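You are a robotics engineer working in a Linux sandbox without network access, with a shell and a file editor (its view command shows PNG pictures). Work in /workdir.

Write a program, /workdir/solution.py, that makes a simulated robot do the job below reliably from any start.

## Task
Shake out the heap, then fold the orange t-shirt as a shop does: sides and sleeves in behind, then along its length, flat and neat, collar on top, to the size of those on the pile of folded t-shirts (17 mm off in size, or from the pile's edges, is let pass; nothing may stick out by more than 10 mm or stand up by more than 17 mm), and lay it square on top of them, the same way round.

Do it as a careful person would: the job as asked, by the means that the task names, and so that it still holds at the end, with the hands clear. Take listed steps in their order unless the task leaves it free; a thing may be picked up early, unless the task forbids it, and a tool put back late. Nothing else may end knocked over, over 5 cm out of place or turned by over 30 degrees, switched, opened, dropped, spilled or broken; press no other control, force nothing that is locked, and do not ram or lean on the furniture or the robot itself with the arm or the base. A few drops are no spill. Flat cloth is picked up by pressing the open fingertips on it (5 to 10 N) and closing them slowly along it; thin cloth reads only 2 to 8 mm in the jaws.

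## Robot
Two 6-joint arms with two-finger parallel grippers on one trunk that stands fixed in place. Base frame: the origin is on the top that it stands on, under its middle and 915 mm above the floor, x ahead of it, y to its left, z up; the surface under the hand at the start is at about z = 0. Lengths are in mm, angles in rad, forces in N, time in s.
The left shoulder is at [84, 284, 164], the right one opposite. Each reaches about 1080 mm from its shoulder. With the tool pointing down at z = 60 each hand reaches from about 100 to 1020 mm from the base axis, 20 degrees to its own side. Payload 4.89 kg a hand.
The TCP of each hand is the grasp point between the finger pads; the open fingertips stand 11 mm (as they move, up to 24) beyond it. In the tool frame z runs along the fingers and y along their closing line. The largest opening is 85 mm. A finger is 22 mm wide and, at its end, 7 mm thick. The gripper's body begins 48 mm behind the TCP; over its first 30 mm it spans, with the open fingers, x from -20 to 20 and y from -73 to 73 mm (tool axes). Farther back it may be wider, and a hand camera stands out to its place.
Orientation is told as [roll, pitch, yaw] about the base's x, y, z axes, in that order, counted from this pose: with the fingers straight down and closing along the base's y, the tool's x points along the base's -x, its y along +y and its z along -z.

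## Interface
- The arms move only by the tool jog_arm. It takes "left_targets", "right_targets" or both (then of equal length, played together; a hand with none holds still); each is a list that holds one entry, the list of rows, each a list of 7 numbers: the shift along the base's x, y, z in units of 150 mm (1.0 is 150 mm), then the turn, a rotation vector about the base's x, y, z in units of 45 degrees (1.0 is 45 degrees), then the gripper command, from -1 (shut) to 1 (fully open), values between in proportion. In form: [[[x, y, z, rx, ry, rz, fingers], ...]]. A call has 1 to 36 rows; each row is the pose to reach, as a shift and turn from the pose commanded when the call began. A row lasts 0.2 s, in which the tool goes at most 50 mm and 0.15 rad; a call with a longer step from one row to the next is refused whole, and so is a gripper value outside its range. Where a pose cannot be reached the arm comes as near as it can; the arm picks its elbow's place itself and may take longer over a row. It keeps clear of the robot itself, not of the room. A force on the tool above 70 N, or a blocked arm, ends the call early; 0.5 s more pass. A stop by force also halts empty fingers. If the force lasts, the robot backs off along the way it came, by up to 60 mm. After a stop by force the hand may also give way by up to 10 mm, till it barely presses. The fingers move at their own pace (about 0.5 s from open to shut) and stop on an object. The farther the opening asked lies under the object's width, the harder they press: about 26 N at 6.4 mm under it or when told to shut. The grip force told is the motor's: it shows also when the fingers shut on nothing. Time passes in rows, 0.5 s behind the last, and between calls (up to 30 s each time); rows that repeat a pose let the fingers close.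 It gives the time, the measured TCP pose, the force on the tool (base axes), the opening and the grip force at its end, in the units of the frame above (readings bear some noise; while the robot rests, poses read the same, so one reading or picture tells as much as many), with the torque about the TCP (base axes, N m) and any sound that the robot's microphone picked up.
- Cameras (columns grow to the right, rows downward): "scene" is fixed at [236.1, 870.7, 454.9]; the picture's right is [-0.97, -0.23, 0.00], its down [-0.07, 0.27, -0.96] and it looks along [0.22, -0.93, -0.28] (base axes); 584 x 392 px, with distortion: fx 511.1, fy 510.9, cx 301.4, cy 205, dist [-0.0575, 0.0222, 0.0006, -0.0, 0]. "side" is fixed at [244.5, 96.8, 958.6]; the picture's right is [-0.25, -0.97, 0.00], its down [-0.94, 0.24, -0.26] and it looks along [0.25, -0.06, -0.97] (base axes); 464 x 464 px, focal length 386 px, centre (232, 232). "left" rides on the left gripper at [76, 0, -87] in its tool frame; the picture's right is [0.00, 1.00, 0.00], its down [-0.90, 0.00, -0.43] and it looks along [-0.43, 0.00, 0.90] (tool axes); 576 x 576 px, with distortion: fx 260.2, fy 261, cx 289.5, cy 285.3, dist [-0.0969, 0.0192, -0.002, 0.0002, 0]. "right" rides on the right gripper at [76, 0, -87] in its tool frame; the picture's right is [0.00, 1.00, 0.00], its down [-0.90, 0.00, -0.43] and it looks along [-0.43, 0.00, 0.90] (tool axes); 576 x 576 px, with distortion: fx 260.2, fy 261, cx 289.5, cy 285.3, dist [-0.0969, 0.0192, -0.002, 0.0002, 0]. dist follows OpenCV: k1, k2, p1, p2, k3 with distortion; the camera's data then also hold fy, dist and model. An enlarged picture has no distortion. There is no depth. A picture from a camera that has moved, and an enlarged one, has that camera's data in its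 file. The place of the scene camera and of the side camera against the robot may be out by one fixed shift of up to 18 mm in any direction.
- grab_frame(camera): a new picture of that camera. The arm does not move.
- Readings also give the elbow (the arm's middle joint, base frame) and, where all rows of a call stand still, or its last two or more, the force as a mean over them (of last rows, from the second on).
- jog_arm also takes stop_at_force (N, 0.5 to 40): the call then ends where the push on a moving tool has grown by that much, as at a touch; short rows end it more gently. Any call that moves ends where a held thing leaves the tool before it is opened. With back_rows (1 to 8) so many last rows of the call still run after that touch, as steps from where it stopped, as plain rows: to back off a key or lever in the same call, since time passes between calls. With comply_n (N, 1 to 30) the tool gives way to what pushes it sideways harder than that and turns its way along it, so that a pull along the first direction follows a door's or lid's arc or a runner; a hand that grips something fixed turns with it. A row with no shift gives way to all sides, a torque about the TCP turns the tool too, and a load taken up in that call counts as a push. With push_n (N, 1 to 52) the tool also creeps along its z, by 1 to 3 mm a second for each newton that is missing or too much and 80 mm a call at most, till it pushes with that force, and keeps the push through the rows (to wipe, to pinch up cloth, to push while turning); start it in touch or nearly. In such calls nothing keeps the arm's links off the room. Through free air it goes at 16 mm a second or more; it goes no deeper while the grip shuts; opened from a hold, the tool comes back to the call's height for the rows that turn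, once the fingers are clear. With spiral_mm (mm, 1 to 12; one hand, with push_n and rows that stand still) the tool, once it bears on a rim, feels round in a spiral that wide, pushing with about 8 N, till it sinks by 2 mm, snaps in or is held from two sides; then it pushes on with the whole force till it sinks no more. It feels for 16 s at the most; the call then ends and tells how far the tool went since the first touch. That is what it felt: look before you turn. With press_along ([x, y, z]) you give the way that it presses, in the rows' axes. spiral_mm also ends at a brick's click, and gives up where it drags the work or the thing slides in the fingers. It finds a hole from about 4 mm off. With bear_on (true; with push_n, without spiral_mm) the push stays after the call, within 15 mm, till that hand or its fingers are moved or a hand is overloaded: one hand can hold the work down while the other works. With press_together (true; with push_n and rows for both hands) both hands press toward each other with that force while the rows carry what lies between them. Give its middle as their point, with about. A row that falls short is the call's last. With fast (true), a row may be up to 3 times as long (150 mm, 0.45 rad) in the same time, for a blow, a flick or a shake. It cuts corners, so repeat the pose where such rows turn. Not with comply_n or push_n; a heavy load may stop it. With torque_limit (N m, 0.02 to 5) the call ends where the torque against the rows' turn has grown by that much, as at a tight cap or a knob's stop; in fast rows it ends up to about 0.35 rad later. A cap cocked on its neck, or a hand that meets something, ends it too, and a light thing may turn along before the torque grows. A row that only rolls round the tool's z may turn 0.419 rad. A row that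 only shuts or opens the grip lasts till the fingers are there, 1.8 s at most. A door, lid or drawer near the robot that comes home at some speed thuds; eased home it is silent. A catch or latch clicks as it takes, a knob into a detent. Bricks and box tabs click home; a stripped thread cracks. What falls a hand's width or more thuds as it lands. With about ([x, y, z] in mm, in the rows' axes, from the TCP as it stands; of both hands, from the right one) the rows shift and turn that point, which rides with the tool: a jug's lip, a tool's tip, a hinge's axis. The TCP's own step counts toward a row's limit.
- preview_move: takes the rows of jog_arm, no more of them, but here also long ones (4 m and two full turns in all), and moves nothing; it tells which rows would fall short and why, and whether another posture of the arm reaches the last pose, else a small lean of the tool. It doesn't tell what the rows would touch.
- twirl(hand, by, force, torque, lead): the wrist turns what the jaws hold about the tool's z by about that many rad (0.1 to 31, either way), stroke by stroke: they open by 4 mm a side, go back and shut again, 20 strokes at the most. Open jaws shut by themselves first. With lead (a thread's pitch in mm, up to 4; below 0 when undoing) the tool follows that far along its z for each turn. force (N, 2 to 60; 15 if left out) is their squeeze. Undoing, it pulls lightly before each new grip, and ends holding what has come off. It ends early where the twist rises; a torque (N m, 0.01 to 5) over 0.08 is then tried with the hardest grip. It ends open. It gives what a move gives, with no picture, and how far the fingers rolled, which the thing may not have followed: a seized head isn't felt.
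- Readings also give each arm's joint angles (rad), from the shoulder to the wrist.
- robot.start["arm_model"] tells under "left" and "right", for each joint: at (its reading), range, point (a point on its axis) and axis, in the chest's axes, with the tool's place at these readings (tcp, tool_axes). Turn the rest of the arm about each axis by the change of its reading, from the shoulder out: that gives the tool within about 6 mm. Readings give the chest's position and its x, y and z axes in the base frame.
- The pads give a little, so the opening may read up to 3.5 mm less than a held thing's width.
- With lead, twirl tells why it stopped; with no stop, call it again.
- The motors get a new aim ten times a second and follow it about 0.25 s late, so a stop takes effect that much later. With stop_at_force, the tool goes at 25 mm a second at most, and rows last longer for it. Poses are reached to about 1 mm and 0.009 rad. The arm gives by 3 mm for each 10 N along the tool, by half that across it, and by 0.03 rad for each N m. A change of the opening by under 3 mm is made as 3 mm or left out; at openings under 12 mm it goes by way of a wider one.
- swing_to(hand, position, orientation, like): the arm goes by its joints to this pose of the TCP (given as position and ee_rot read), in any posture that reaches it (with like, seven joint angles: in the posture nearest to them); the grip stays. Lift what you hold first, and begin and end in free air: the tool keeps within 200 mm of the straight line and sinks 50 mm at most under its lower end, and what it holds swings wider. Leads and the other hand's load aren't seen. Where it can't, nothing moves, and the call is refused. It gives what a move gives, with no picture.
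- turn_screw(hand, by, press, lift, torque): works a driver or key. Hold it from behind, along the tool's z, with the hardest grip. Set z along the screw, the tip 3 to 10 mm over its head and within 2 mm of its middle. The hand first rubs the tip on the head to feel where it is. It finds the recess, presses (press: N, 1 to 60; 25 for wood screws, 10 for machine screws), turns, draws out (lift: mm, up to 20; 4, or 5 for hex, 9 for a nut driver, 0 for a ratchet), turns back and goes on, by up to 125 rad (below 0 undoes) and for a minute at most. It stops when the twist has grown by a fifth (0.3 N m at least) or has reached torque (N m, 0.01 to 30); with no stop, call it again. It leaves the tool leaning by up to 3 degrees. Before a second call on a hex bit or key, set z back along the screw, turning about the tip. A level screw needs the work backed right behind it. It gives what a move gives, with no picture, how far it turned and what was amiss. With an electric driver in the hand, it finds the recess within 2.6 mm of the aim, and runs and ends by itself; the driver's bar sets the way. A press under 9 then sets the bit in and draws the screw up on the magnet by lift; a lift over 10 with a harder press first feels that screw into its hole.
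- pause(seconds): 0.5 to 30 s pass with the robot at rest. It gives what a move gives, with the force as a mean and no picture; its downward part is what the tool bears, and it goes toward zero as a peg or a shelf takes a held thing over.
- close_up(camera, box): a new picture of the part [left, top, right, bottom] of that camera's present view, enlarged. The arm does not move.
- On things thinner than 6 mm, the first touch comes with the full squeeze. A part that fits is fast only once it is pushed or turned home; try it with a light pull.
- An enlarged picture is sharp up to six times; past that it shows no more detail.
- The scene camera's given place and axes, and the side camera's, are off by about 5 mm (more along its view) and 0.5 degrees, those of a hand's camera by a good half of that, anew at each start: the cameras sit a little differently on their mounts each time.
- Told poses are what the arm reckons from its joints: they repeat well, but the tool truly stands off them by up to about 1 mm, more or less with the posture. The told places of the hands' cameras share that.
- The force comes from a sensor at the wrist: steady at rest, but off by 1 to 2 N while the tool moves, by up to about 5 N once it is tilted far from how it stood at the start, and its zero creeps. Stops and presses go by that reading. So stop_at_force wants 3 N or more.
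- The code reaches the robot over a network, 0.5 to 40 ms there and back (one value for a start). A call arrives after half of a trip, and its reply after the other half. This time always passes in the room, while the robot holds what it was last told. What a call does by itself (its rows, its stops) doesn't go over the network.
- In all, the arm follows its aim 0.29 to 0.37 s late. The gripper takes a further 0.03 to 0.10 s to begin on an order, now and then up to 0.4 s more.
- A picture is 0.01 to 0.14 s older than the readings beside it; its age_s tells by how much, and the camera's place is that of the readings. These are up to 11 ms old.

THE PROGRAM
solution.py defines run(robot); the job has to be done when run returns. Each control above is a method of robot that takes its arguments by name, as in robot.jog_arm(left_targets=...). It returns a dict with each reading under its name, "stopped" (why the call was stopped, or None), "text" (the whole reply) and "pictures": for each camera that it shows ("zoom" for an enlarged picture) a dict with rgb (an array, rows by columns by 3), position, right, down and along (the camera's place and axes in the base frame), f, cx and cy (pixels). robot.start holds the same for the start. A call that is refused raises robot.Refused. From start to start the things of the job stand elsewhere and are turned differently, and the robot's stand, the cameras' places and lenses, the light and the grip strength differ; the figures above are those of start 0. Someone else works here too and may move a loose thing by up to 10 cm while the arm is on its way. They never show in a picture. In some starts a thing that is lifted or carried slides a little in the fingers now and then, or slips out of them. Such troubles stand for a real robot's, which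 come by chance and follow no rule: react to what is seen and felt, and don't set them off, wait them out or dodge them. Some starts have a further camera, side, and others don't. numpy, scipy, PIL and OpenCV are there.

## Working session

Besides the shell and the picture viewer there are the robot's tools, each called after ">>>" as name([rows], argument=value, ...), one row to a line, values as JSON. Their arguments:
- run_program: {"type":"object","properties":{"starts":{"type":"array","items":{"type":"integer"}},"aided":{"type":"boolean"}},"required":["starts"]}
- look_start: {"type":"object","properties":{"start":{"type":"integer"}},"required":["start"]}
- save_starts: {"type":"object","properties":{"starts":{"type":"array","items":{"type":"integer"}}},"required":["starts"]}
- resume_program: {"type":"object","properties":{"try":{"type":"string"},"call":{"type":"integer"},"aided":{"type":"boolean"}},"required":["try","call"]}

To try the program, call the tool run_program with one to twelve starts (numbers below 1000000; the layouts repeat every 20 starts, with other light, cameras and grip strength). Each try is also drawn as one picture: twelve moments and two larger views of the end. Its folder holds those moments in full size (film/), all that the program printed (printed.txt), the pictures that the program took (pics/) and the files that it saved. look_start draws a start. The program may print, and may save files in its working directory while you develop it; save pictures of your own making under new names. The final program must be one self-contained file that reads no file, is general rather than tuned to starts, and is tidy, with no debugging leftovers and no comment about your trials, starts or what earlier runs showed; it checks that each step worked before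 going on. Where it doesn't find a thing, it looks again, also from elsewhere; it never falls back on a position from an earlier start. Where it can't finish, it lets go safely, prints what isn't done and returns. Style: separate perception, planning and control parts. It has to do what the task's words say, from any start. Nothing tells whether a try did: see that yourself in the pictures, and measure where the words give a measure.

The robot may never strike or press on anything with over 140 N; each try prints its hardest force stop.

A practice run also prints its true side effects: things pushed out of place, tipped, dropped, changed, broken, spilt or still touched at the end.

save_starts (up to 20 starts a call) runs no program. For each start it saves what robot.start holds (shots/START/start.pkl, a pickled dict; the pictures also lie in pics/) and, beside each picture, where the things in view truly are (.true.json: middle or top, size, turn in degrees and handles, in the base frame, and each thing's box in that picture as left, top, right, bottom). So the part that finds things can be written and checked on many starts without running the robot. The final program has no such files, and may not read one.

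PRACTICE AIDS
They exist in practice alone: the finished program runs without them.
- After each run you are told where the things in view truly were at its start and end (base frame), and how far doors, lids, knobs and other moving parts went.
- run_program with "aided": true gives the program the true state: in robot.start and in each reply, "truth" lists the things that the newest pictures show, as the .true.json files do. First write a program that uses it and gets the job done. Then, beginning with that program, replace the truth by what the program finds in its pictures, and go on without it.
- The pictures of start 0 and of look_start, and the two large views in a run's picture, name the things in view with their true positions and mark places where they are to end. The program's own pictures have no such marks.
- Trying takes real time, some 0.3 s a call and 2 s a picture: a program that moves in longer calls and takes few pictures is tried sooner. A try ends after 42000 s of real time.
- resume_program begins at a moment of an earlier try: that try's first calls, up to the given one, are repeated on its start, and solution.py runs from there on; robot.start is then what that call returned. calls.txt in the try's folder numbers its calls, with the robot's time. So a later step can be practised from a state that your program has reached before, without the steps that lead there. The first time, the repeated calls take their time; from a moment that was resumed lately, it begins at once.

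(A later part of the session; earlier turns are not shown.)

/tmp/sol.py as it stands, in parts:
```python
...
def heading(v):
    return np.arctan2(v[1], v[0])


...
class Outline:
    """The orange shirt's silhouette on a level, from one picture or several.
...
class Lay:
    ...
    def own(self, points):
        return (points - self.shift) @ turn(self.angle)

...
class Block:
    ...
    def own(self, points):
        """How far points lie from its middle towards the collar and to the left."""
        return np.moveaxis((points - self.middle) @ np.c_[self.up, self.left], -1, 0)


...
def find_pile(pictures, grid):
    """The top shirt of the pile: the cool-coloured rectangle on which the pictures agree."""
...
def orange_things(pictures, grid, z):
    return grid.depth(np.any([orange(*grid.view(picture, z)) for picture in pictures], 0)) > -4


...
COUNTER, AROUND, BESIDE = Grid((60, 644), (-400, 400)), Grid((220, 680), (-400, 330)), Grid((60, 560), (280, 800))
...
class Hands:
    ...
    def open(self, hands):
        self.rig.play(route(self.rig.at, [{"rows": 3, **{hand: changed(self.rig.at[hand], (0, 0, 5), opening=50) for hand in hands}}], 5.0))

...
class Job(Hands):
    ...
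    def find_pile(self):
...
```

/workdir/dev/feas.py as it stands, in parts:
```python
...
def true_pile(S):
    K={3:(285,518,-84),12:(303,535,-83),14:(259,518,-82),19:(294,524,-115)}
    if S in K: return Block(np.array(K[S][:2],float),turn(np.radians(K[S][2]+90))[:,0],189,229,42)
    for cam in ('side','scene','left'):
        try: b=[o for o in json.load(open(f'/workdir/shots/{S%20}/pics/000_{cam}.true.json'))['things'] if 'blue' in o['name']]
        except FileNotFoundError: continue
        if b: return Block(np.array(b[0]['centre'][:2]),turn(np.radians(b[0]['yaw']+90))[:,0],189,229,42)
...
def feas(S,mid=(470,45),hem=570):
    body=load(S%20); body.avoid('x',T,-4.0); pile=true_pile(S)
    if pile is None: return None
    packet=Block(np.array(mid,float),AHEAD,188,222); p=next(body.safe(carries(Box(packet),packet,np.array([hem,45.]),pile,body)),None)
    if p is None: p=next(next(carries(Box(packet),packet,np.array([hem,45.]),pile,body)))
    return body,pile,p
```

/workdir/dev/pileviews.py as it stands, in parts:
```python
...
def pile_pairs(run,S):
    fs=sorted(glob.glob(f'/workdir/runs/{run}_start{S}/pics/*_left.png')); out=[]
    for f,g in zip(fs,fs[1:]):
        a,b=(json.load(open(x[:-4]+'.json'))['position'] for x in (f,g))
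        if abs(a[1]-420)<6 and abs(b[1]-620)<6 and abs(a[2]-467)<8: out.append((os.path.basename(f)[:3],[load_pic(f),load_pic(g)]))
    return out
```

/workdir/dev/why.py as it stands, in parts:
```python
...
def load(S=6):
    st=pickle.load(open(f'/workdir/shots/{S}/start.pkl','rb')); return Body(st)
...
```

```bash
cd /workdir && cat build.sh dev/hooks.py dev/cfg.py dev/ends.py dev/laids.py dev/replan.py; ls dev runs runs/026* | head -120
```

```text
#!/bin/sh
cd /workdir
if [ "$1" = final ]; then cat src/*.py > solution.py; else cat src/*.py dev/hooks.py dev/cfg.py $2 > solution.py; fi
python3 -c "compile(open('/workdir/solution.py').read(),'s','exec')" && wc -l solution.py
import os, time, pickle
_T0 = time.time()
def log(*a):
    with open("log.txt", "a") as f: print(*a, file=f)
def _start():
    import re
    m = re.search(r"start(\d+)", os.getcwd())
    return int(m[1]) if m else 0
START = _start()
TRUTH = {}
def truth_of(r):
    t = r.get("truth")
    if t:
        for o in (t["things"] if isinstance(t, dict) else t): TRUTH[o["name"]] = o
def say(rig, tag=""):
    r = rig.reply
    log(f"[{tag}] t={r['clock']:.1f} real={time.time()-_T0:.0f}", *[f"{h[0].upper()} {np.round(r[h + '_position']).astype(int).tolist()} F{r[h + '_ft_force']} w{r[h + '_width']}" for h in HANDS])
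def tell():
    o = TRUTH.get("orange t-shirt")
    if o: log("    truth", np.array(o["own_corners"]).astype(int).tolist(), "neck", o["neck"], "open", o["lies_open"], "top", o["top_z"], "hull", np.array(o["corners"]).astype(int).tolist())
class Spy:
    def __init__(s, robot): s._r, s.n = robot, 0; truth_of(robot.start)
    def __getattr__(s, k):
        v = getattr(s._r, k)
        if k in ("start", "Refused"): return v
        def f(**kw):
            s.n += 1
            if time.time() - _T0 > LIMIT: raise TimeoutError('dev limit')
            r = v(**kw); truth_of(r)
            bad = [l for l in r["text"].splitlines() if "reach" in l or "sound" in l or "short" in l]
            bad = [b for b in bad if "every row is in reach" not in b]
            if r.get("stopped") or bad: log("    !!", s.n, k[:7], r.get('clock'), (r.get("stopped") or "")[:150], *[b[:170] for b in bad])
            return r
        return f
def zoom(rig, cam, point, half, name):
    pic = rig.robot.start["pictures"].get(cam) if cam in ("scene", "side") else None
    pic = pic or rig.robot.grab_frame(camera=cam)["pictures"][cam]
    u, v = project(pic, np.array(point, float)); r = half * pic["f"] / np.linalg.norm(np.array(point) - pic["position"])
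    H, W = pic["rgb"].shape[:2]
    box = [int(max(0, u - r)), int(max(0, v - r)), int(min(W, u + r)), int(min(H, v + r))]
    try: cv2.imwrite(name + ".png", rig.robot.close_up(camera=cam, box=box)["pictures"]["zoom"]["rgb"][:, :, ::-1])
    except rig.robot.Refused as e: log("zoom refused", e)
_N = [0]
def snap(o, lay=None, marks=(), text="", rings=()):
    _N[0] += 1
    im = cv2.resize(o.rgb[:, :, ::-1], None, fx=1.5, fy=1.5, interpolation=cv2.INTER_CUBIC)
    px = lambda P: tuple(np.rint((o.grid.cells(np.asarray(P, float))[::-1] + 0.5) * 1.5 - 0.5).astype(int).tolist())
    for p in o.edge[::2]: cv2.circle(im, px(p), 0, (255, 255, 255), -1)
    if lay is not None:
        for u, p in zip(EDGE[::2], lay.place(EDGE)[::2]): cv2.circle(im, px(p), 1, (255, 0, 0) if u[1] < -430 else (0, 160, 0) if u[1] > -45 else (0, 0, 0), -1)
    for p in marks: cv2.circle(im, px(p), 5, (0, 255, 255), 1)
    for b in rings: cv2.polylines(im, [np.array([px(b.at(a * b.length / 2, s * b.width / 2)) for a, s in ((1, 1), (1, -1), (-1, -1), (-1, 1))])], True, (255, 255, 0), 1)
    text = f"s{START} v{_N[0]} {text}"
    cv2.putText(im, text, (4, im.shape[0] - 8), 0, 0.6, (0, 0, 0), 3); cv2.putText(im, text, (4, im.shape[0] - 8), 0, 0.6, (0, 255, 255), 1)
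    cv2.imwrite(f"v{_N[0]:02d}.png", im); log(f"  v{_N[0]}", text); tell()
def load_pic(path):
    import json
    p = json.load(open(path[:-4] + ".json")); p["rgb"] = cv2.imread(path)[:, :, ::-1].copy()
    return p


def wrap_fn(owner, name, before=None, after=None):
    old = owner[name] if isinstance(owner, dict) else getattr(owner, name)
    def new(*a, **k):
        if before: before(*a, **k)
        r = old(*a, **k)
        if after: after(r, *a, **k)
        return r
    if isinstance(owner, dict): owner[name] = new
    else: setattr(owner, name, new)
LAST = dict(o=None, lay=None, text="", stage=0, n=0, pats=0, redo=0)
def _outline(r, o, pictures, grid, z=3.0, *a): o.rgb = grid.colours(pictures[-1], z); LAST.update(o=o, lay=None, text="")
wrap_fn(Outline, "__init__", after=_outline)
def _lay(lay, o, *a):
    off = abs(o.depth(lay.flat(EDGE)))
    LAST.update(lay=lay, text=f"m{lay.matched:.0f} b{off[BODY_EDGE].max():.0f} f{o.shows_front:d}")
wrap_fn(globals(), "read_lay", after=_lay)
def _gate(ok, *a): LAST["gate"] = ok
wrap_fn(globals(), "lies_flat", after=_gate)
wrap_fn(Job, "fold_sides", before=lambda *a: LAST.update(gate=False))
def _side(o, lay, side, half):
    if LAST.get("gate"): return
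    LAST.update(lay=lay, text=LAST["text"] + f" side {side} {half:.0f}")
    log("    sides", *[[round(sd * lay.own(o.rim(lay.flat((0, v)), sd * lay.across))[0]) for v in np.arange(-415, -50, 70)] for sd in (1, -1)])
wrap_fn(globals(), "side_folds", before=_side)
def _widths(o, b): return [round(float((o.rim(b.at(a * b.length), b.left) - o.rim(b.at(a * b.length), -b.left)) @ b.left)) for a in np.linspace(-0.45, 0.35, 6)]
def _strip(o, b, length): LAST.update(text=f"strip {b.width:.0f} x {b.length:.0f} r{ragged(o, b):.0f}", rings=[b]); log("    widths", _widths(o, b))
wrap_fn(globals(), "length_folds", before=_strip)
def _shape(job, o, b, pile, off=0):
    text = f"{b.width:.0f} x {b.length:.0f} r{ragged(o, b):.0f} d{shoulder_drop(o, b):.0f}"
    if o.grid is BESIDE:
        snap(o, None, [], f"laid {text} o{overhangs(o, pile).round().astype(int).tolist()} {np.degrees(heading(b.up) - heading(pile.up)):.0f}".replace(", ", ","), [b, pile]); log("    piles", piles()); say(job.rig, "laid")
        LAST["o"] = None
        if LAST["redo"]: LAST["redo"] -= 1; raise Setback("forced redo")
    else:
        snap(o, None, [], "packet " + text, [b]); LAST["o"] = None
wrap_fn(Job, "check_shape", before=_shape)
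def _chosen(plan, job, groups):
    body = job.body
    if plan is None: log("    no plan"); return
    LAST.update(stage=0); t = type(plan).__name__
    if isinstance(plan, Pat): return
    if isinstance(plan, Relay): t = f"h{plan.hang:.0f} {np.degrees(plan.spin):.0f} {plan.drag.round().astype(int)}"
    if isinstance(plan, Fold) and LAST.get("gate"): return
    if isinstance(plan, Carry): log("    leans", [np.degrees(np.r_[plan.path[k]["left"][4:6], plan.path[k]["right"][4:6]]).round().astype(int).tolist() for k in (4, 7, 11, -1)], "hang", round(plan.hang), "open", [round(g.opening) for g in plan.grips.values()], plan.grips["left"].slants)
    log("    room", round(body.room(plan)), {h: round(np.degrees(g.yaw)) for h, g in plan.grips.items()})
    if LAST["o"] is not None and not isinstance(plan, Carry): snap(LAST["o"], LAST["lay"], [g.anchor for g in plan.grips.values()], LAST["text"] + " " + t, LAST.pop("rings", ()))
wrap_fn(Job, "choose", after=_chosen)
wrap_fn(Rig, "reaches", after=lambda ok, *a: ok or log("    preview refuses"))
def _relief(r, rel, pictures, block, base):
    LAST["n"] += 1; im = cv2.applyColorMap(np.clip(100 + rel.rise * 8, 0, 255).astype(np.uint8), cv2.COLORMAP_TURBO); im[rel.rise == 0] //= 2
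    cv2.putText(im, f"s{START} rise {rel.rise.max():.0f} T{TRUTH.get('orange t-shirt', {}).get('top_z')}", (2, 12), 0, 0.42, (255, 255, 255))
    cv2.imwrite(f"relief{LAST['n']:02d}.png", np.vstack([rel.grid.colours(pictures[2], base + 20)[:, :, ::-1], im])); log("    relief", LAST["n"], "rise", rel.rise.max()); tell()
wrap_fn(Relief, "__init__", after=_relief)
wrap_fn(Hands, "pat", after=lambda r, job, plan: log("    pat", plan.down["left"].round(1).tolist(), job.rig.reply["clock"]))
wrap_fn(Setback, "__init__", before=lambda s, *a: log("SETBACK", *a))
wrap_fn(Job, "pinch", after=lambda r, job, *a: say(job.rig, "pinched"))
wrap_fn(Job, "touch_down", after=lambda r, job, *a: any(r.values()) and log("    lifts", r))
wrap_fn(Grip, "firmer", before=lambda g: log("SETBACK-retry grip"))
def _near(r, pic, grid, spot, out):
    LAST["n"] += 1; im = pic["rgb"][:, :, ::-1].copy(); b = Block(spot, out, 0, 0)
    cv2.polylines(im, [project(pic, np.array([[*b.at(a, s), 3] for a, s in ((35, 35), (35, -35), (-40, -35), (-40, 35))])).astype(np.int32)], True, (0, 0, 255) if r else (0, 255, 0), 2)
    cv2.imwrite(f"near{LAST['n']:02d}.png", im); log("SETBACK-near" if r else "    clear", LAST["n"]); tell()
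wrap_fn(globals(), "cloth_near", after=_near)
def _stage(r, job, plan, *a):
    LAST["stage"] += 1; say(job.rig, "hold")
wrap_fn(Job, "run_stage", after=_stage)
def _stretched(r, job, plan): log("    pulled", [round((plan.ends[h] - g.anchor) @ g.out) for h, g in plan.grips.items()])
wrap_fn(Job, "stretch", after=_stretched)
def _taut(r, rig, *a, **k):
    if k.get("stop_at_force") == 4.0: say(rig, "taut")
wrap_fn(Rig, "move", after=_taut)
def _pile(p, job):
    log("pile", p.middle.round(), np.degrees(heading(p.up)).round(1), round(p.width), round(p.length), p.top, piles())
def piles(): return [(o["centre"], o["yaw"] + 90, o["tilt"]) for k, o in TRUTH.items() if k.startswith("folded")]
wrap_fn(Job, "find_pile", after=_pile)
_run = run
def run(robot):
    try: _run(Spy(robot)); log("END")
    except Exception:
        import traceback
        log(traceback.format_exc()); print("error")


LIMIT = 11500
# end states of an unaided run: ends.py RUN start...
import sys; A=sys.argv[1:]
exec(open('/workdir/dev/pileviews.py').read())
def put(im,t,y):
    cv2.putText(im,t,(3,y),0,0.45,(0,0,0),3); cv2.putText(im,t,(3,y),0,0.45,(255,255,255),1)
ims=[]
for S in map(int,A[1:]):
    PP=pile_pairs(A[0],S); pile=None
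    for n,P in PP:
        p=find_pile(P,BESIDE)
        if p is not None: pile,oth=p,orange_things(P,BESIDE,p.top+20)
    pile.top=42.; P=PP[-1][1]
    try: o=Outline(P,BESIDE,54,0.0,oth)
    except Setback: print(S,'not on pile'); continue
    b=box_round(o.filled(),pile.up); Z=[load_pic(f) for f in sorted(glob.glob(f'/workdir/runs/{A[0]}_start{S}/pics/*_zoom.png'))[-3:]]
    rel=Relief(Z,b,42.) if Z else None
    t1=f's{S} {b.width:.0f}x{b.length:.0f} r{ragged(o,b):.0f} d{shoulder_drop(o,b):.0f} {np.degrees(heading(b.up)-heading(pile.up)):.0f}deg'
    t2=f'o{overhangs(o,pile).round().astype(int).tolist()} sh{pile_showing(P,BESIDE,b,32):.0f} rise {rel.rise.max() if rel else -1:.1f}'
    print(t1,t2,'pile',pile.middle.round(),'laid',b.middle.round(),flush=True)
    g=Grid(*(pile.middle[:,None]+[-165,165]),1.0); im=g.colours(P[1],50)[:,:,::-1].copy()
    cv2.polylines(im,[np.array([g.cells(pile.at(a*pile.length/2,s*pile.width/2))[::-1] for a,s in ((1,1),(1,-1),(-1,-1),(-1,1))]).round().astype(np.int32)],True,(255,255,0),1)
    put(im,t1,14); put(im,t2,322); ims.append(im)
while len(ims)%4: ims.append(0*ims[0])
cv2.imwrite('/tmp/m.png',np.vstack([np.hstack(ims[i:i+4]) for i in range(0,len(ims),4)]))
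# every look at a laid shirt in an unaided run: laids.py RUN start...
import sys; A=sys.argv[1:]
exec(open('/workdir/dev/pileviews.py').read())
def put(im,t,y):
    cv2.putText(im,t,(3,y),0,0.42,(0,0,0),3); cv2.putText(im,t,(3,y),0,0.42,(255,255,255),1)
ims=[]
for S in map(int,A[1:]):
    pile=None; count=0
    for n,P in pile_pairs(A[0],S):
        p=find_pile(P,BESIDE)
        if p is not None: pile,oth,count=p,orange_things(P,BESIDE,p.top+20),0; pile.top=42.; continue
        count+=1
        if count>1: continue
        try: o=Outline(P,BESIDE,54,0.0,oth)
        except Setback: continue
        b=box_round(o.filled(),pile.up)
        t1=f's{S} {n} {b.width:.0f}x{b.length:.0f} r{ragged(o,b):.0f} d{shoulder_drop(o,b):.0f} {np.degrees(heading(b.up)-heading(pile.up)):.0f}deg'
        t2=f'o{overhangs(o,pile).round().astype(int).tolist()}'
        print(t1,t2,'pile',pile.middle.round(),round(np.degrees(heading(pile.up))),round(pile.width),round(pile.length),flush=True)
        g=Grid(*(pile.middle[:,None]+[-160,160]),1.25); im=g.colours(P[1],50)[:,:,::-1].copy()
        cv2.polylines(im,[np.array([g.cells(pile.at(a*pile.length/2,s*pile.width/2))[::-1] for a,s in ((1,1),(1,-1),(-1,-1),(-1,1))]).round().astype(np.int32)],True,(255,255,0),1)
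        put(im,t1,14); put(im,t2,250); ims.append(im)
while len(ims)%5: ims.append(0*ims[0])
cv2.imwrite('/tmp/m.png',np.vstack([np.hstack(ims[i:i+5]) for i in range(0,len(ims),5)]))
exec(open('/workdir/dev/pileviews.py').read())
import re
def setup(run,S,k=1):
    body=load(S%20); PP=pile_pairs(run,S); n,P=PP[k]; pile=find_pile(P,BESIDE); pile.top=42.0
    body.avoid('b',things_round(pile,P,BESIDE),-4.0); LL=[(k,p) for k,p in looks(run,S) if k<int(n)]
    o0=Outline(LL[0][1],COUNTER); body.avoid('c',things_on(AROUND,LL[0][1],o0),-20.0)
    os_=Outline(LL[-2][1],COUNTER,6.0); strip=box_round(os_.points,-AHEAD); hem=hem_line(os_,strip)
    o=Outline(LL[-1][1],COUNTER,13.0); packet=box_round(o.filled(),-strip.up)
    return body,o,packet,hem,pile
def pairs(body,leg):
    P={h:body.arms[h].shape(leg[h])[0] for h in HANDS}
    return np.array([[gaps(P['left'][a:a+1],Arm.RADII[a:a+1],P['right'][b:b+1],Arm.RADII[b:b+1]) for b in range(11)] for a in range(11)])
def low(G,n=3): return [(tuple(map(int,np.unravel_index(k,G.shape))),round(G.ravel()[k])) for k in np.argsort(G.ravel())[:n]]
dev:
body.py
carry_search.py
cfg.py
dataset.py
e1.py
e2.py
e21.py
e27.py
e3.py
e4.py
e5.py
e6.py
e7.py
ed.py
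ends.py
feas.py
feasall.py
feaslag.py
foldstat.py
hooks.py
kin.py
laids.py
lib0.py
match.py
mock.py
mont.py
orth.py
ov.sh
patfeas.py
piles.pkl
pileviews.py
rel3.py
rel4.py
relief.py
replan.py
scans.py
seq.py
sidestat.py
smoke.py
states.py
vm.py
why.py

runs:
002_start0
003_start2
003_start8
004_start0
004_start2
004_start4
004_start7
005_start0
005_start10
005_start11
005_start13
005_start15
005_start16
005_start2
005_start4
005_start5
005_start6
005_start7
005_start9
006_start0
006_start10
006_start11
006_start13
006_start15
006_start16
006_start2
006_start4
006_start5
006_start6
006_start7
006_start9
007_start0
008_start15
009_start15
010_start0
010_start10
010_start11
010_start13
010_start15
010_start16
010_start2
010_start4
010_start5
010_start6
010_start7
010_start9
011_start0
011_start10
011_start11
011_start13
011_start15
011_start16
011_start2
011_start4
011_start5
011_start6
011_start7
011_start9
012_start0
012_start10
012_start11
012_start13
012_start15
012_start16
012_start2
012_start4
012_start5
012_start6
012_start7
012_start9
013_start2
014_start2
015_start0
015_start10
015_start11
```

```bash
cd /workdir && cat dev/pileviews.py dev/feasall.py dev/why.py dev/seq.py dev/mock.py
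```

```text
import sys; __name__='x'
exec(open('/workdir/dev/states.py').read())
def pile_pairs(run,S):
    fs=sorted(glob.glob(f'/workdir/runs/{run}_start{S}/pics/*_left.png')); out=[]
    for f,g in zip(fs,fs[1:]):
        a,b=(json.load(open(x[:-4]+'.json'))['position'] for x in (f,g))
        if abs(a[1]-420)<6 and abs(b[1]-620)<6 and abs(a[2]-467)<8: out.append((os.path.basename(f)[:3],[load_pic(f),load_pic(g)]))
    return out
import sys; A=list(map(int,sys.argv[1:])) or range(20)
exec(open('/workdir/dev/feas.py').read())
import time
for S in A:
    t=time.time(); body,pile,p=feas(S); L=p.legs()
    lag=min(apart(body.arms['left'].shape(a['left'])[0],body.arms['right'].shape(b['right'])[0]) for x,y in zip(L,L[1:]) for a,b in ((x,y),(y,x)))
    print(S,pile.middle,round(np.degrees(heading(pile.up))),'room',round(body.room(p)),'lag',round(lag),'open',round(p.grips['left'].opening),[np.degrees(np.r_[p.path[k]["left"][4:6], p.path[k]["right"][4:6]]).round().astype(int).tolist() for k in (7,-1)],why(body,p)[1][:30],round(time.time()-t),flush=True)
# helpers for offline plan analysis: exec after solution.py
import pickle,os,inspect
def load(S=6):
    st=pickle.load(open(f'/workdir/shots/{S}/start.pkl','rb')); return Body(st)
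_src=open('/workdir/src/c_arms.py').read()
_a=_src[_src.index('class Arm:'):_src.index('def route')].replace('class Arm:','class Arm2:').replace('room = min(self.upper','room = (self.upper')
exec(_a)
NAMES='far near axis roll slope wrist2 self post table ahead things'.split()
def why(body,plan):
    legs=[{h:l[h] for h in HANDS if h in l} for l in plan.legs()]; path=route(legs[0],legs,90.0); best=(1e9,)
    for i in range(len(path['left'])):
        P={}
        for h in HANDS:
            P[h],r=Arm2.shape(body.arms[h],path[h][i]); k=int(np.argmin(r))
            best=min(best,(round(min(r[k],999)),f"{h} {NAMES[k]} row {i}/{len(path[h])} {path[h][i][:3].round()} yaw {np.degrees(path[h][i][3]):.0f}"))
        g=apart(P['left'],P['right'])
        if g<best[0]:
            ij=min((gaps(P['left'][a:a+1],Arm.RADII[a:a+1],P['right'][b:b+1],Arm.RADII[b:b+1]),a,b) for a in range(11) for b in range(11))[1:]
            best=(round(g),f"arms {ij} row {i}/{len(path[h])} {path['left'][i][:3].round()} {path['right'][i][:3].round()}")
    return best
class Ideal:
    def __init__(s,lay,front=False): s.lay,s.shows_front=lay,front
    def depth(s,P):
        P=np.asarray(P,float); return np.array([cv2.pointPolygonTest(PATTERN.astype(np.float32),tuple(map(float,p)),True) for p in s.lay.own(P.reshape(-1,2))]).reshape(P.shape[:-1])
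    rim=Outline.rim
def lay_at(angle,middle):
    l=Lay(angle-np.pi/2,(0,0)); l.shift=np.array(middle,float)-l.flat((0,-LENGTH/2)); return l
# the counter looks of an unaided run as a montage: seq.py RUN start out [scale] [cols] [first] [last]
import sys; A=sys.argv[1:]
exec(open('/workdir/dev/pileviews.py').read())
S=int(A[1]); k=float(A[3]) if len(A)>3 else 0.45; cols=int(A[4]) if len(A)>4 else 9; a=int(A[5]) if len(A)>5 else 0; b=int(A[6]) if len(A)>6 else 999
ims=[]; out=[]
for i,(n,P) in enumerate(looks(A[0],S)):
    if not a<=i<=b: continue
    t=f'{i}'
    try:
        o=Outline(P,COUNTER)
        if o.area>45000:
            lay=read_lay(o); t+=f' m{lay.matched:.0f} b{abs(o.depth(lay.flat(EDGE[BODY_EDGE]))).max():.0f}'+(' F' if o.shows_front else '')
            if lies_flat(o,lay,0): t+=' OK'
    except Setback: t+=' -'
    im=cv2.resize(COUNTER.colours(P[1],3)[:,35:-35,::-1],None,fx=k,fy=k,interpolation=cv2.INTER_AREA)
    cv2.putText(im,t,(2,11),0,0.38,(0,0,0),3); cv2.putText(im,t,(2,11),0,0.38,(255,255,255),1); ims.append(im); out.append(t)
while len(ims)%cols: ims.append(0*ims[0])
cv2.imwrite(A[2],np.vstack([np.hstack(ims[i:i+cols]) for i in range(0,len(ims),cols)])); print(S,len(out))
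# dry run without physics: the drawn shirt follows the plans ideally.  usage: mock.py start [angle] [front]
import sys,os,pickle,numpy as np,cv2,json,glob,time
S=int(sys.argv[1]); D=f'/tmp/mock_start{S}'
os.makedirs(D,exist_ok=True); os.chdir(D); os.system(f'rm -f {D}/*')
exec(compile(open('/workdir/solution.py').read(),'solution.py','exec'))
Rot=Rotation
st=pickle.load(open(f'/workdir/shots/{S%20}/start.pkl','rb'))
for cam in ('side','scene','left'):
    b=[o for o in json.load(open(f'/workdir/shots/{S%20}/pics/000_{cam}.true.json'))['things'] if 'blue' in o['name']]
    if b: break
PILE=Block(np.array(b[0]['centre'][:2]),turn(np.radians(b[0]['yaw']+90))[:,0],178,220)
FINE=np.array([(u,v) for u in np.arange(-258,259,2.) for v in np.arange(-438,3,2.) if cv2.pointPolygonTest(PATTERN.astype(np.float32),(u,v),False)>=0])
INK=(abs(FINE[:,0])<60)&(abs(FINE[:,1]+172)<40)
W=dict(P=(FINE-[0,-218])*[0.35,0.45]+[345,80],front=False,n=0)
def render(pos):
    im=np.zeros((800,1400,3),np.uint8); im[:]=(220,170,110)
    def px(P,z): k=(pos[2]-0)/(pos[2]-z); P=(P-pos[:2])*k; return np.stack([700-P[:,1],400-P[:,0]],1).astype(np.int32)
    cv2.fillPoly(im,[px(np.array([PILE.at(a,s) for a,s in ((-110,89),(-110,-89),(90,-89),(110,-50),(98,0),(110,50),(90,89))]),32)],(95,110,130))
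    for p in px(W['P'],W.get('z',3)): cv2.circle(im,tuple(p.tolist()),2,(200,90,35),-1)
    if W['front']:
        for p in px(W['P'][INK],3): cv2.circle(im,tuple(p.tolist()),2,(60,70,80),-1)
    return dict(rgb=im,position=pos,right=np.array([0,-1,0.]),down=np.array([-1,0,0.]),along=np.array([0,0,-1.]),f=pos[2],cx=700,cy=400)
class R:
    class Refused(Exception): pass
    def __init__(s): s.start=st; s.r=dict(st,text='',stopped=None); s.n=0
    def jog_arm(s,left_targets=None,right_targets=None,fast=False,stop_at_force=None,**kw):
        s.n+=1; r=dict(s.r,stopped='touch' if stop_at_force==3 else None)
        for h,t in (('left',left_targets),('right',right_targets)):
            if t is None: continue
            a=np.vstack([np.zeros(7),t[0]]); assert len(a)<=37 and np.isfinite(a).all() and abs(a[:,6]).max()<=1
            assert np.linalg.norm(np.diff(a[:,:3],axis=0),axis=1).max()*150<=(150 if fast else 50),('long',s.n)
            q=Rot.from_rotvec(a[:,3:6]*np.pi/4); assert (q[1:]*q[:-1].inv()).magnitude().max()<=(0.45 if fast else 0.15),('turn',s.n)
            p=np.array(r[h+'_position'])+a[-1,:3]*150
            if stop_at_force==3 and p[2]<66: p[2]=66
            r[h+'_position']=list(p); r[h+'_ee_rot']=list((q[-1]*Rot.from_euler('xyz',r[h+'_ee_rot'])).as_euler('xyz')); r[h+'_width']=max(2,(a[-1,6]+1)*42.5); n=len(a)-1
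        r['clock']+=n*0.2+0.5; s.r=r; return r
    def preview_move(s,**k): assert len(k['left_targets'][0])<=36; return dict(s.r,text='fine')
    def close_up(s,camera,box): return dict(s.r,pictures={'zoom':render(np.array(s.r[camera+'_position'])+[0,0,87])})
    def pause(s,seconds): s.r=dict(s.r,stopped=None); return s.r
    def grab_frame(s,camera): return dict(s.r,pictures={camera:render(np.array(s.r.get(camera+'_position',[300,300,900.]))+[0,0,87])})
_lf=lies_flat
def lies_flat(o,lay,k): return _lf(o,lay,k) and k>0
def effect(r,self,plan,*a):
    if isinstance(plan,Stretch): return
    if isinstance(plan,Carry) and LAST['stage']==1: W['Q']=W['P']; W['P']=W['P']-[150,0]
    if LAST['stage']!=len(list(plan.stages())): return
    if isinstance(plan,Carry): W['P']=W['Q']
    if isinstance(plan,Dangle): W['z']=3
    if isinstance(plan,Dangle): W['P']=np.c_[330+FINE[:,0]*0.25,plan.end[1]+SIDE[plan.hand]*(FINE[:,1]*1.1+20)]
    elif isinstance(plan,Relay):
        if plan.stroke or plan.hang!=320:
            hem=plan.hang>410; up=plan.drag*(-1 if hem else 1); v=-416 if hem else plan.hang-436
            over=(turn(plan.spin)@plan.grips['left'].out)@plan.drag<0
            W['P']=plan.end+np.outer(FINE[:,1]-v,up)+np.outer(FINE[:,0],-normal(up)); W['front']=bool(W['front'])!=bool(over)
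        else:
            l=Lay(np.radians(float(sys.argv[2])) if len(sys.argv)>2 else -2.2,(0,0)); l.shift=np.array([310,40])-l.flat((0,-215))+np.array([0,0])
            W['P']=Lay(l.angle,l.shift,((-AHEAD,-255),) ).place(FINE); W['front']=len(sys.argv)>3
    elif isinstance(plan,Fold):
        plan.level=plan.through@plan.out; W['P']=W['P']-np.clip(2*(W['P']@plan.out-plan.level+5),0,None)[:,None]*plan.out+np.clip(W['P']@plan.out-plan.level+5,0,10)[:,None]*plan.out
    else:
        d=W['P']-plan.packet.middle; W['P']=PILE.middle+np.outer(d@plan.packet.up,PILE.up)+np.outer(d@plan.packet.left,PILE.left); W['z']=47
wrap_fn(Job,'run_stage',after=effect)
def _bump(r,rel,*a):
    W['n']+=1
    if W['n']<3: rel.rise[200:210,180:190]=12; rel.rise[80:90,100:110]=9
wrap_fn(Relief,'__init__',after=_bump)
r=R(); t=time.time(); run(r); print('clock',round(r.r['clock']),'calls',r.n,'cpu',round(time.time()-t))
os.system(r"grep -v '^\[' log.txt | grep -v '!!' | cut -c1-170")
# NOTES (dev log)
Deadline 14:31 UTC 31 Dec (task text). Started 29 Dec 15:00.
```

```bash
cd /workdir && ls runs/026_start66 runs/027* && cat runs/026_start66/printed.txt; tail -5 runs/026_start66/calls.txt
```

```text
runs/026_start66:
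calls.txt
film
film.png
pics
printed.txt
solution.py

runs/027_start0:
calls.txt
film
film.png
pics
printed.txt
solution.py

runs/027_start20:
calls.txt
film
film.png
pics
printed.txt
solution.py

runs/027_start40:
calls.txt
film
film.png
pics
printed.txt
solution.py

runs/027_start60:
calls.txt
film
film.png
pics
printed.txt
solution.py
234 318.2 s close_up
235 321.0 s jog_arm
236 321.1 s grab_frame
237 322.9 s jog_arm
238 322.9 s grab_frame
```

```bash
cd /workdir && cat src/*.py > /tmp/sol.py; cat dev/feas.py dev/states.py; python3 dev/ends.py 026 60 61 62 63 64 65 66 67 68 69 70 71
```

```text
exec(open('/workdir/dev/pileviews.py').read())
n,P=pile_pairs('017',28)[0]; T8=things_round(find_pile(P,BESIDE),P,BESIDE)
n,P=pile_pairs('016',0)[0]; T=np.vstack([T8,things_round(find_pile(P,BESIDE),P,BESIDE)])[::2]
def true_pile(S):
    K={3:(285,518,-84),12:(303,535,-83),14:(259,518,-82),19:(294,524,-115)}
    if S in K: return Block(np.array(K[S][:2],float),turn(np.radians(K[S][2]+90))[:,0],189,229,42)
    for cam in ('side','scene','left'):
        try: b=[o for o in json.load(open(f'/workdir/shots/{S%20}/pics/000_{cam}.true.json'))['things'] if 'blue' in o['name']]
        except FileNotFoundError: continue
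        if b: return Block(np.array(b[0]['centre'][:2]),turn(np.radians(b[0]['yaw']+90))[:,0],189,229,42)
class Box:
    def __init__(s,b): s.b=b
    def depth(s,P):
        al,asd=s.b.own(np.asarray(P,float)); return np.minimum(s.b.length/2-16-al,s.b.width/2-abs(asd))
    rim=Outline.rim
def feas(S,mid=(470,45),hem=570):
    body=load(S%20); body.avoid('x',T,-4.0); pile=true_pile(S)
    if pile is None: return None
    packet=Block(np.array(mid,float),AHEAD,188,222); p=next(body.safe(carries(Box(packet),packet,np.array([hem,45.]),pile,body)),None)
    if p is None: p=next(next(carries(Box(packet),packet,np.array([hem,45.]),pile,body)))
    return body,pile,p
# replan on the looks of earlier runs: states.py run start...
import sys,glob,json,os
exec(open('/tmp/sol.py').read()); exec(open('/workdir/dev/why.py').read())
def load_pic(path):
    p = json.load(open(path[:-4] + ".json")); p["rgb"] = cv2.imread(path)[:, :, ::-1].copy(); return p
def looks(run,S):
    for f in sorted(glob.glob(f'/workdir/runs/{run}_start{S}/pics/*_left.png')):
        n=int(os.path.basename(f)[:3]); g=f.replace(f'{n:03d}_left',f'{n+1:03d}_right')
        if os.path.exists(g):
            a,b=load_pic(f),load_pic(g)
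            if a['position'][2]>540 and b['position'][2]>540: yield n,[a,b]
if __name__=='__main__':
  for S in map(int,sys.argv[2:]):
    body=load(S%20); out=[]
    for n,P in looks(sys.argv[1],S):
        o=Outline(P,COUNTER)
        if o.area<88000 and o.area>45000 and n>90: continue
        lay=read_lay(o) if o.area>45000 else None
        if lay is None or lay.matched<=550: out.append('-'); continue
        p=next(body.safe(flattening_relays(o,lay)),None)
        out.append(f"m{lay.matched:.0f}:"+("NONE" if p is None else f"h{p.hang:.0f},{np.degrees(p.spin):.0f},{'x' if abs(p.drag[0])>.7 else '+y' if p.drag[1]>0 else '-y'},r{body.room(p):.0f}"))
    print(S,*out,flush=True)
s60 190x230 r2 d16 0deg o[-2, 2, 6, -2] sh0 rise 7.5 pile [298. 515.] laid [295. 519.]
s61 194x226 r9 d10 4deg o[-5, 3, 13, 4] sh0 rise 7.5 pile [302. 579.] laid [296. 580.]
s62 175x223 r1 d12 1deg o[-2, -5, -8, -2] sh0 rise 9.0 pile [277. 520.] laid [277. 516.]
s63 182x220 r4 d12 -6deg o[-6, -4, -2, 3] sh0 rise 10.5 pile [289. 517.] laid [293. 516.]
s64 184x224 r2 d11 -1deg o[1, -6, -3, 1] sh0 rise 7.5 pile [288. 533.] laid [291. 530.]
s65 176x230 r4 d14 -1deg o[2, -4, 0, -8] sh0 rise 9.0 pile [303. 502.] laid [307. 503.]
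s66 179x234 r7 d23 -3deg o[2, 2, 4, -3] sh0 rise 7.5 pile [275. 507.] laid [278. 511.]
s67 181x222 r3 d10 -2deg o[-2, -6, -8, 8] sh0 rise 9.0 pile [308. 505.] laid [310. 499.]
s68 171x217 r1 d9 6deg o[-12, -2, 2, 3] sh0 rise 10.5 pile [362. 621.] laid [358. 621.]
s69 179x225 r3 d9 4deg o[-8, 6, -1, 2] sh0 rise 7.5 pile [294. 512.] laid [287. 509.]
s70 178x220 r2 d10 -4deg o[-4, -6, 7, -8] sh0 rise 7.5 pile [310. 495.] laid [315. 500.]
s71 189x224 r3 d15 -3deg o[-6, -4, 6, -1] sh0 rise 9.0 pile [283. 499.] laid [285. 504.]
```

View /workdir/runs/026_start66/film.png

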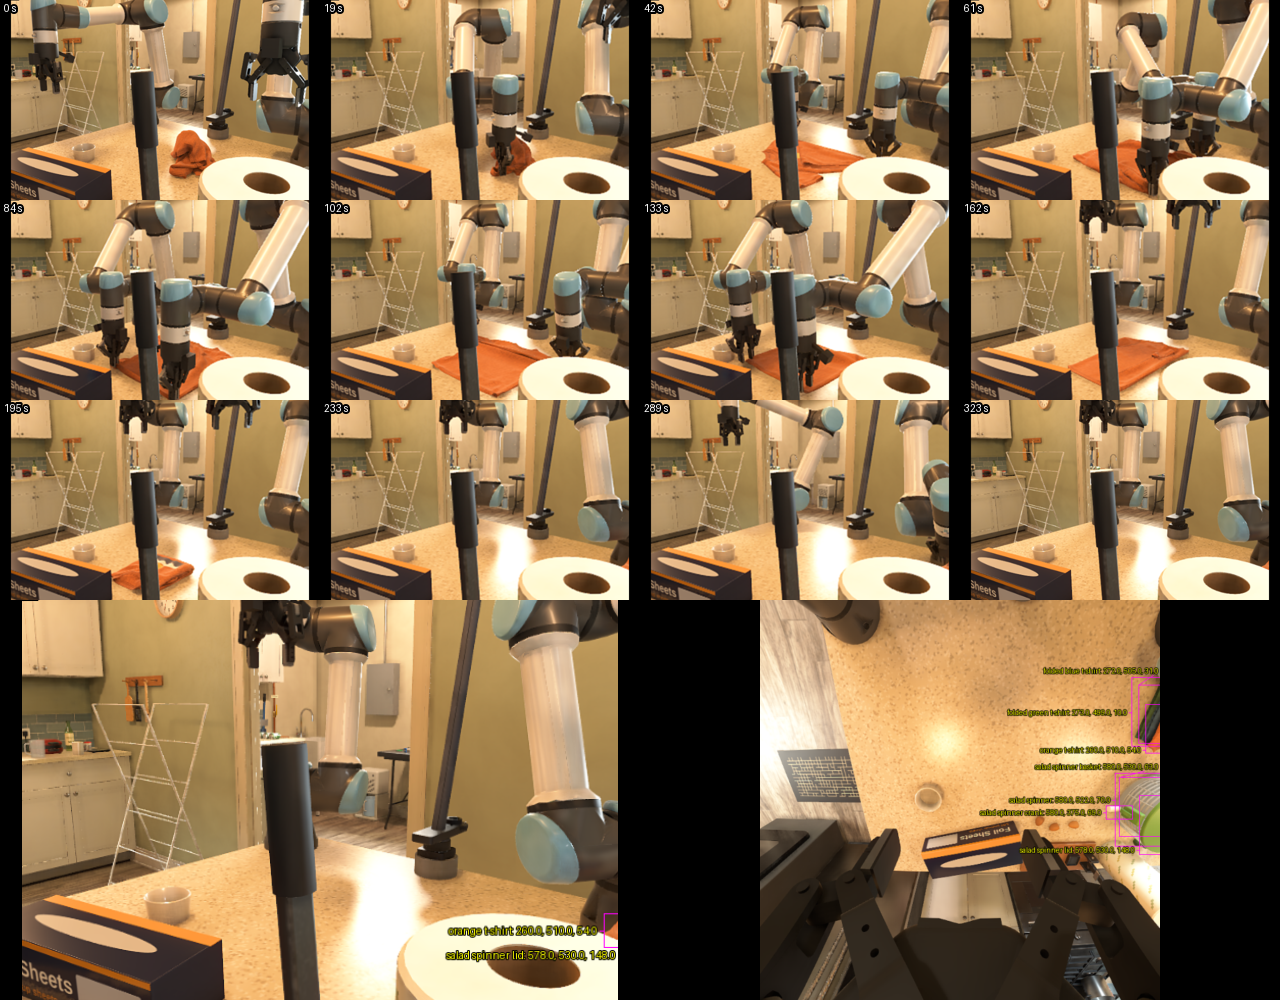

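```bash
cd /workdir && ls runs/026_start66/film runs/026_start66/pics | tail -40; python3 - <<'E'
import cv2,numpy as np
ims=[]
for s in (62,66,71,60,69,65):
    im=cv2.imread(f'runs/026_start{s}/film.png')[640:900,930:1170]
    im=cv2.resize(im,None,fx=1.7,fy=1.7,interpolation=cv2.INTER_CUBIC); cv2.putText(im,str(s),(3,20),0,0.7,(255,255,255),2); ims.append(im)
cv2.imwrite('/tmp/a.png',np.vstack([np.hstack(ims[:3]),np.hstack(ims[3:])]))
E
```

```text
184_left.json
184_left.png
185_zoom.json
185_zoom.png
187_left.json
187_left.png
188_zoom.json
188_zoom.png
190_left.json
190_left.png
191_zoom.json
191_zoom.png
226_left.json
226_left.png
227_zoom.json
227_zoom.png
229_left.json
229_left.png
230_zoom.json
230_zoom.png
232_left.json
232_left.png
233_zoom.json
233_zoom.png
261_left.json
261_left.png
262_zoom.json
262_zoom.png
264_left.json
264_left.png
265_zoom.json
265_zoom.png
267_left.json
267_left.png
268_zoom.json
268_zoom.png
270_left.json
270_left.png
273_left.json
273_left.png
```

View /tmp/a.png

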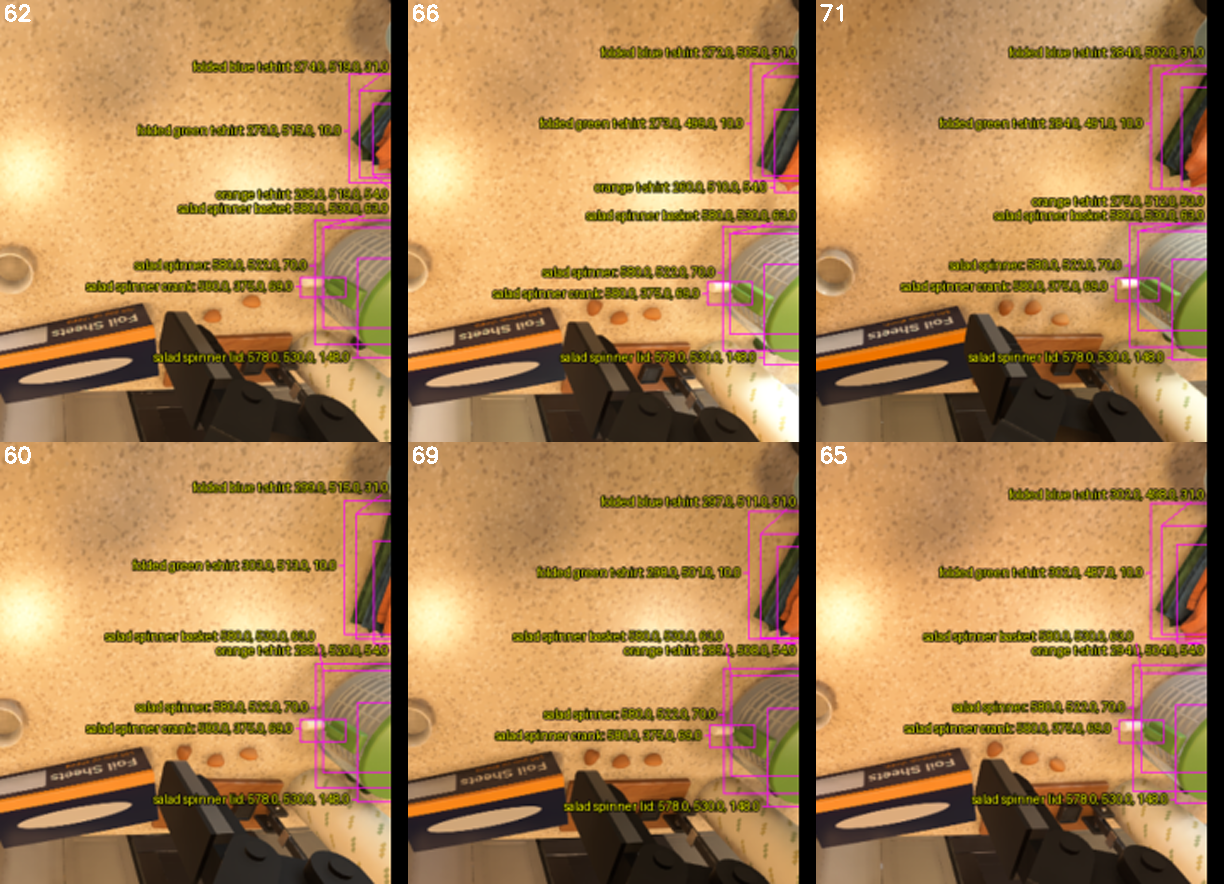

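```bash
cd /workdir && cat > /tmp/t1.py <<'E'
exec(open('/workdir/dev/feas.py').read())
B=np.array([60,420.])
for S in range(20):
    p=true_pile(S); al,asd=p.own(B)
    d=np.hypot(max(abs(al)-p.length/2,0),max(abs(asd)-p.width/2,0))
    print(S,p.middle,round(np.degrees(heading(p.up))),'dist',round(d),round(al),round(asd))
for S in range(60,72):
    PP=pile_pairs('026',S); pile=None
    for n,P in PP:
        p=find_pile(P,BESIDE)
        if p is not None: pile,oth=p,orange_things(P,BESIDE,p.top+20)
    o=Outline(PP[-1][1],BESIDE,54,0.0,oth); al,asd=pile.own(B); d=np.hypot(max(abs(al)-pile.length/2,0),max(abs(asd)-pile.width/2,0))
    k=np.argmin(np.linalg.norm(o.edge-B,axis=1))
    print(S,'pile d',round(d),'shirt d',round(np.linalg.norm(o.edge[k]-B)),o.edge[k].round(), round(pile.width), round(pile.length))
print(load(6).arms['left'].base)
E
python3 /tmp/t1.py
```

```text
0 [299. 514.] 5 dist 132 -246 -73
1 [306. 584.] 23 dist 176 -291 -55
2 [273. 518.] -19 dist 87 -169 -162
3 [285. 518.] 6 dist 120 -234 -74
4 [284. 533.] -13 dist 102 -193 -160
5 [300. 500.] -10 dist 111 -222 -120
6 [270. 503.] 1 dist 97 -211 -79
7 [305. 506.] 4 dist 136 -250 -69
8 [360. 621.] -4 dist 213 -285 -221
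9 [291. 510.] -6 dist 108 -220 -114
10 [304. 499.] 4 dist 134 -249 -62
11 [283. 502.] -10 dist 94 -205 -119
12 [303. 535.] 7 dist 141 -255 -85
13 [296. 527.] -16 dist 111 -197 -168
14 [259. 518.] 8 dist 96 -211 -69
15 [305. 526.] -2 dist 128 -241 -114
16 [275. 532.] 23 dist 127 -242 -19
17 [284. 527.] 11 dist 126 -240 -62
18 [285. 510.] 13 dist 125 -239 -37
19 [294. 524.] -25 dist 112 -168 -193
60 pile d 131 shirt d 130 [189. 429.] 188 229
61 pile d 171 shirt d 172 [207. 508.] 188 229
62 pile d 93 shirt d 104 [148. 475.] 187 226
63 pile d 123 shirt d 128 [187. 431.] 188 229
64 pile d 107 shirt d 118 [166. 472.] 188 228
65 pile d 114 shirt d 125 [183. 443.] 189 230
66 pile d 102 shirt d 102 [161. 433.] 188 229
67 pile d 140 shirt d 146 [205. 440.] 188 227
68 pile d 214 shirt d 230 [257. 538.] 184 233
69 pile d 113 shirt d 116 [175. 435.] 188 228
70 pile d 139 shirt d 145 [205. 426.] 190 231
71 pile d 94 shirt d 104 [161. 442.] 189 230
[ 60.  420.  164.2]
```

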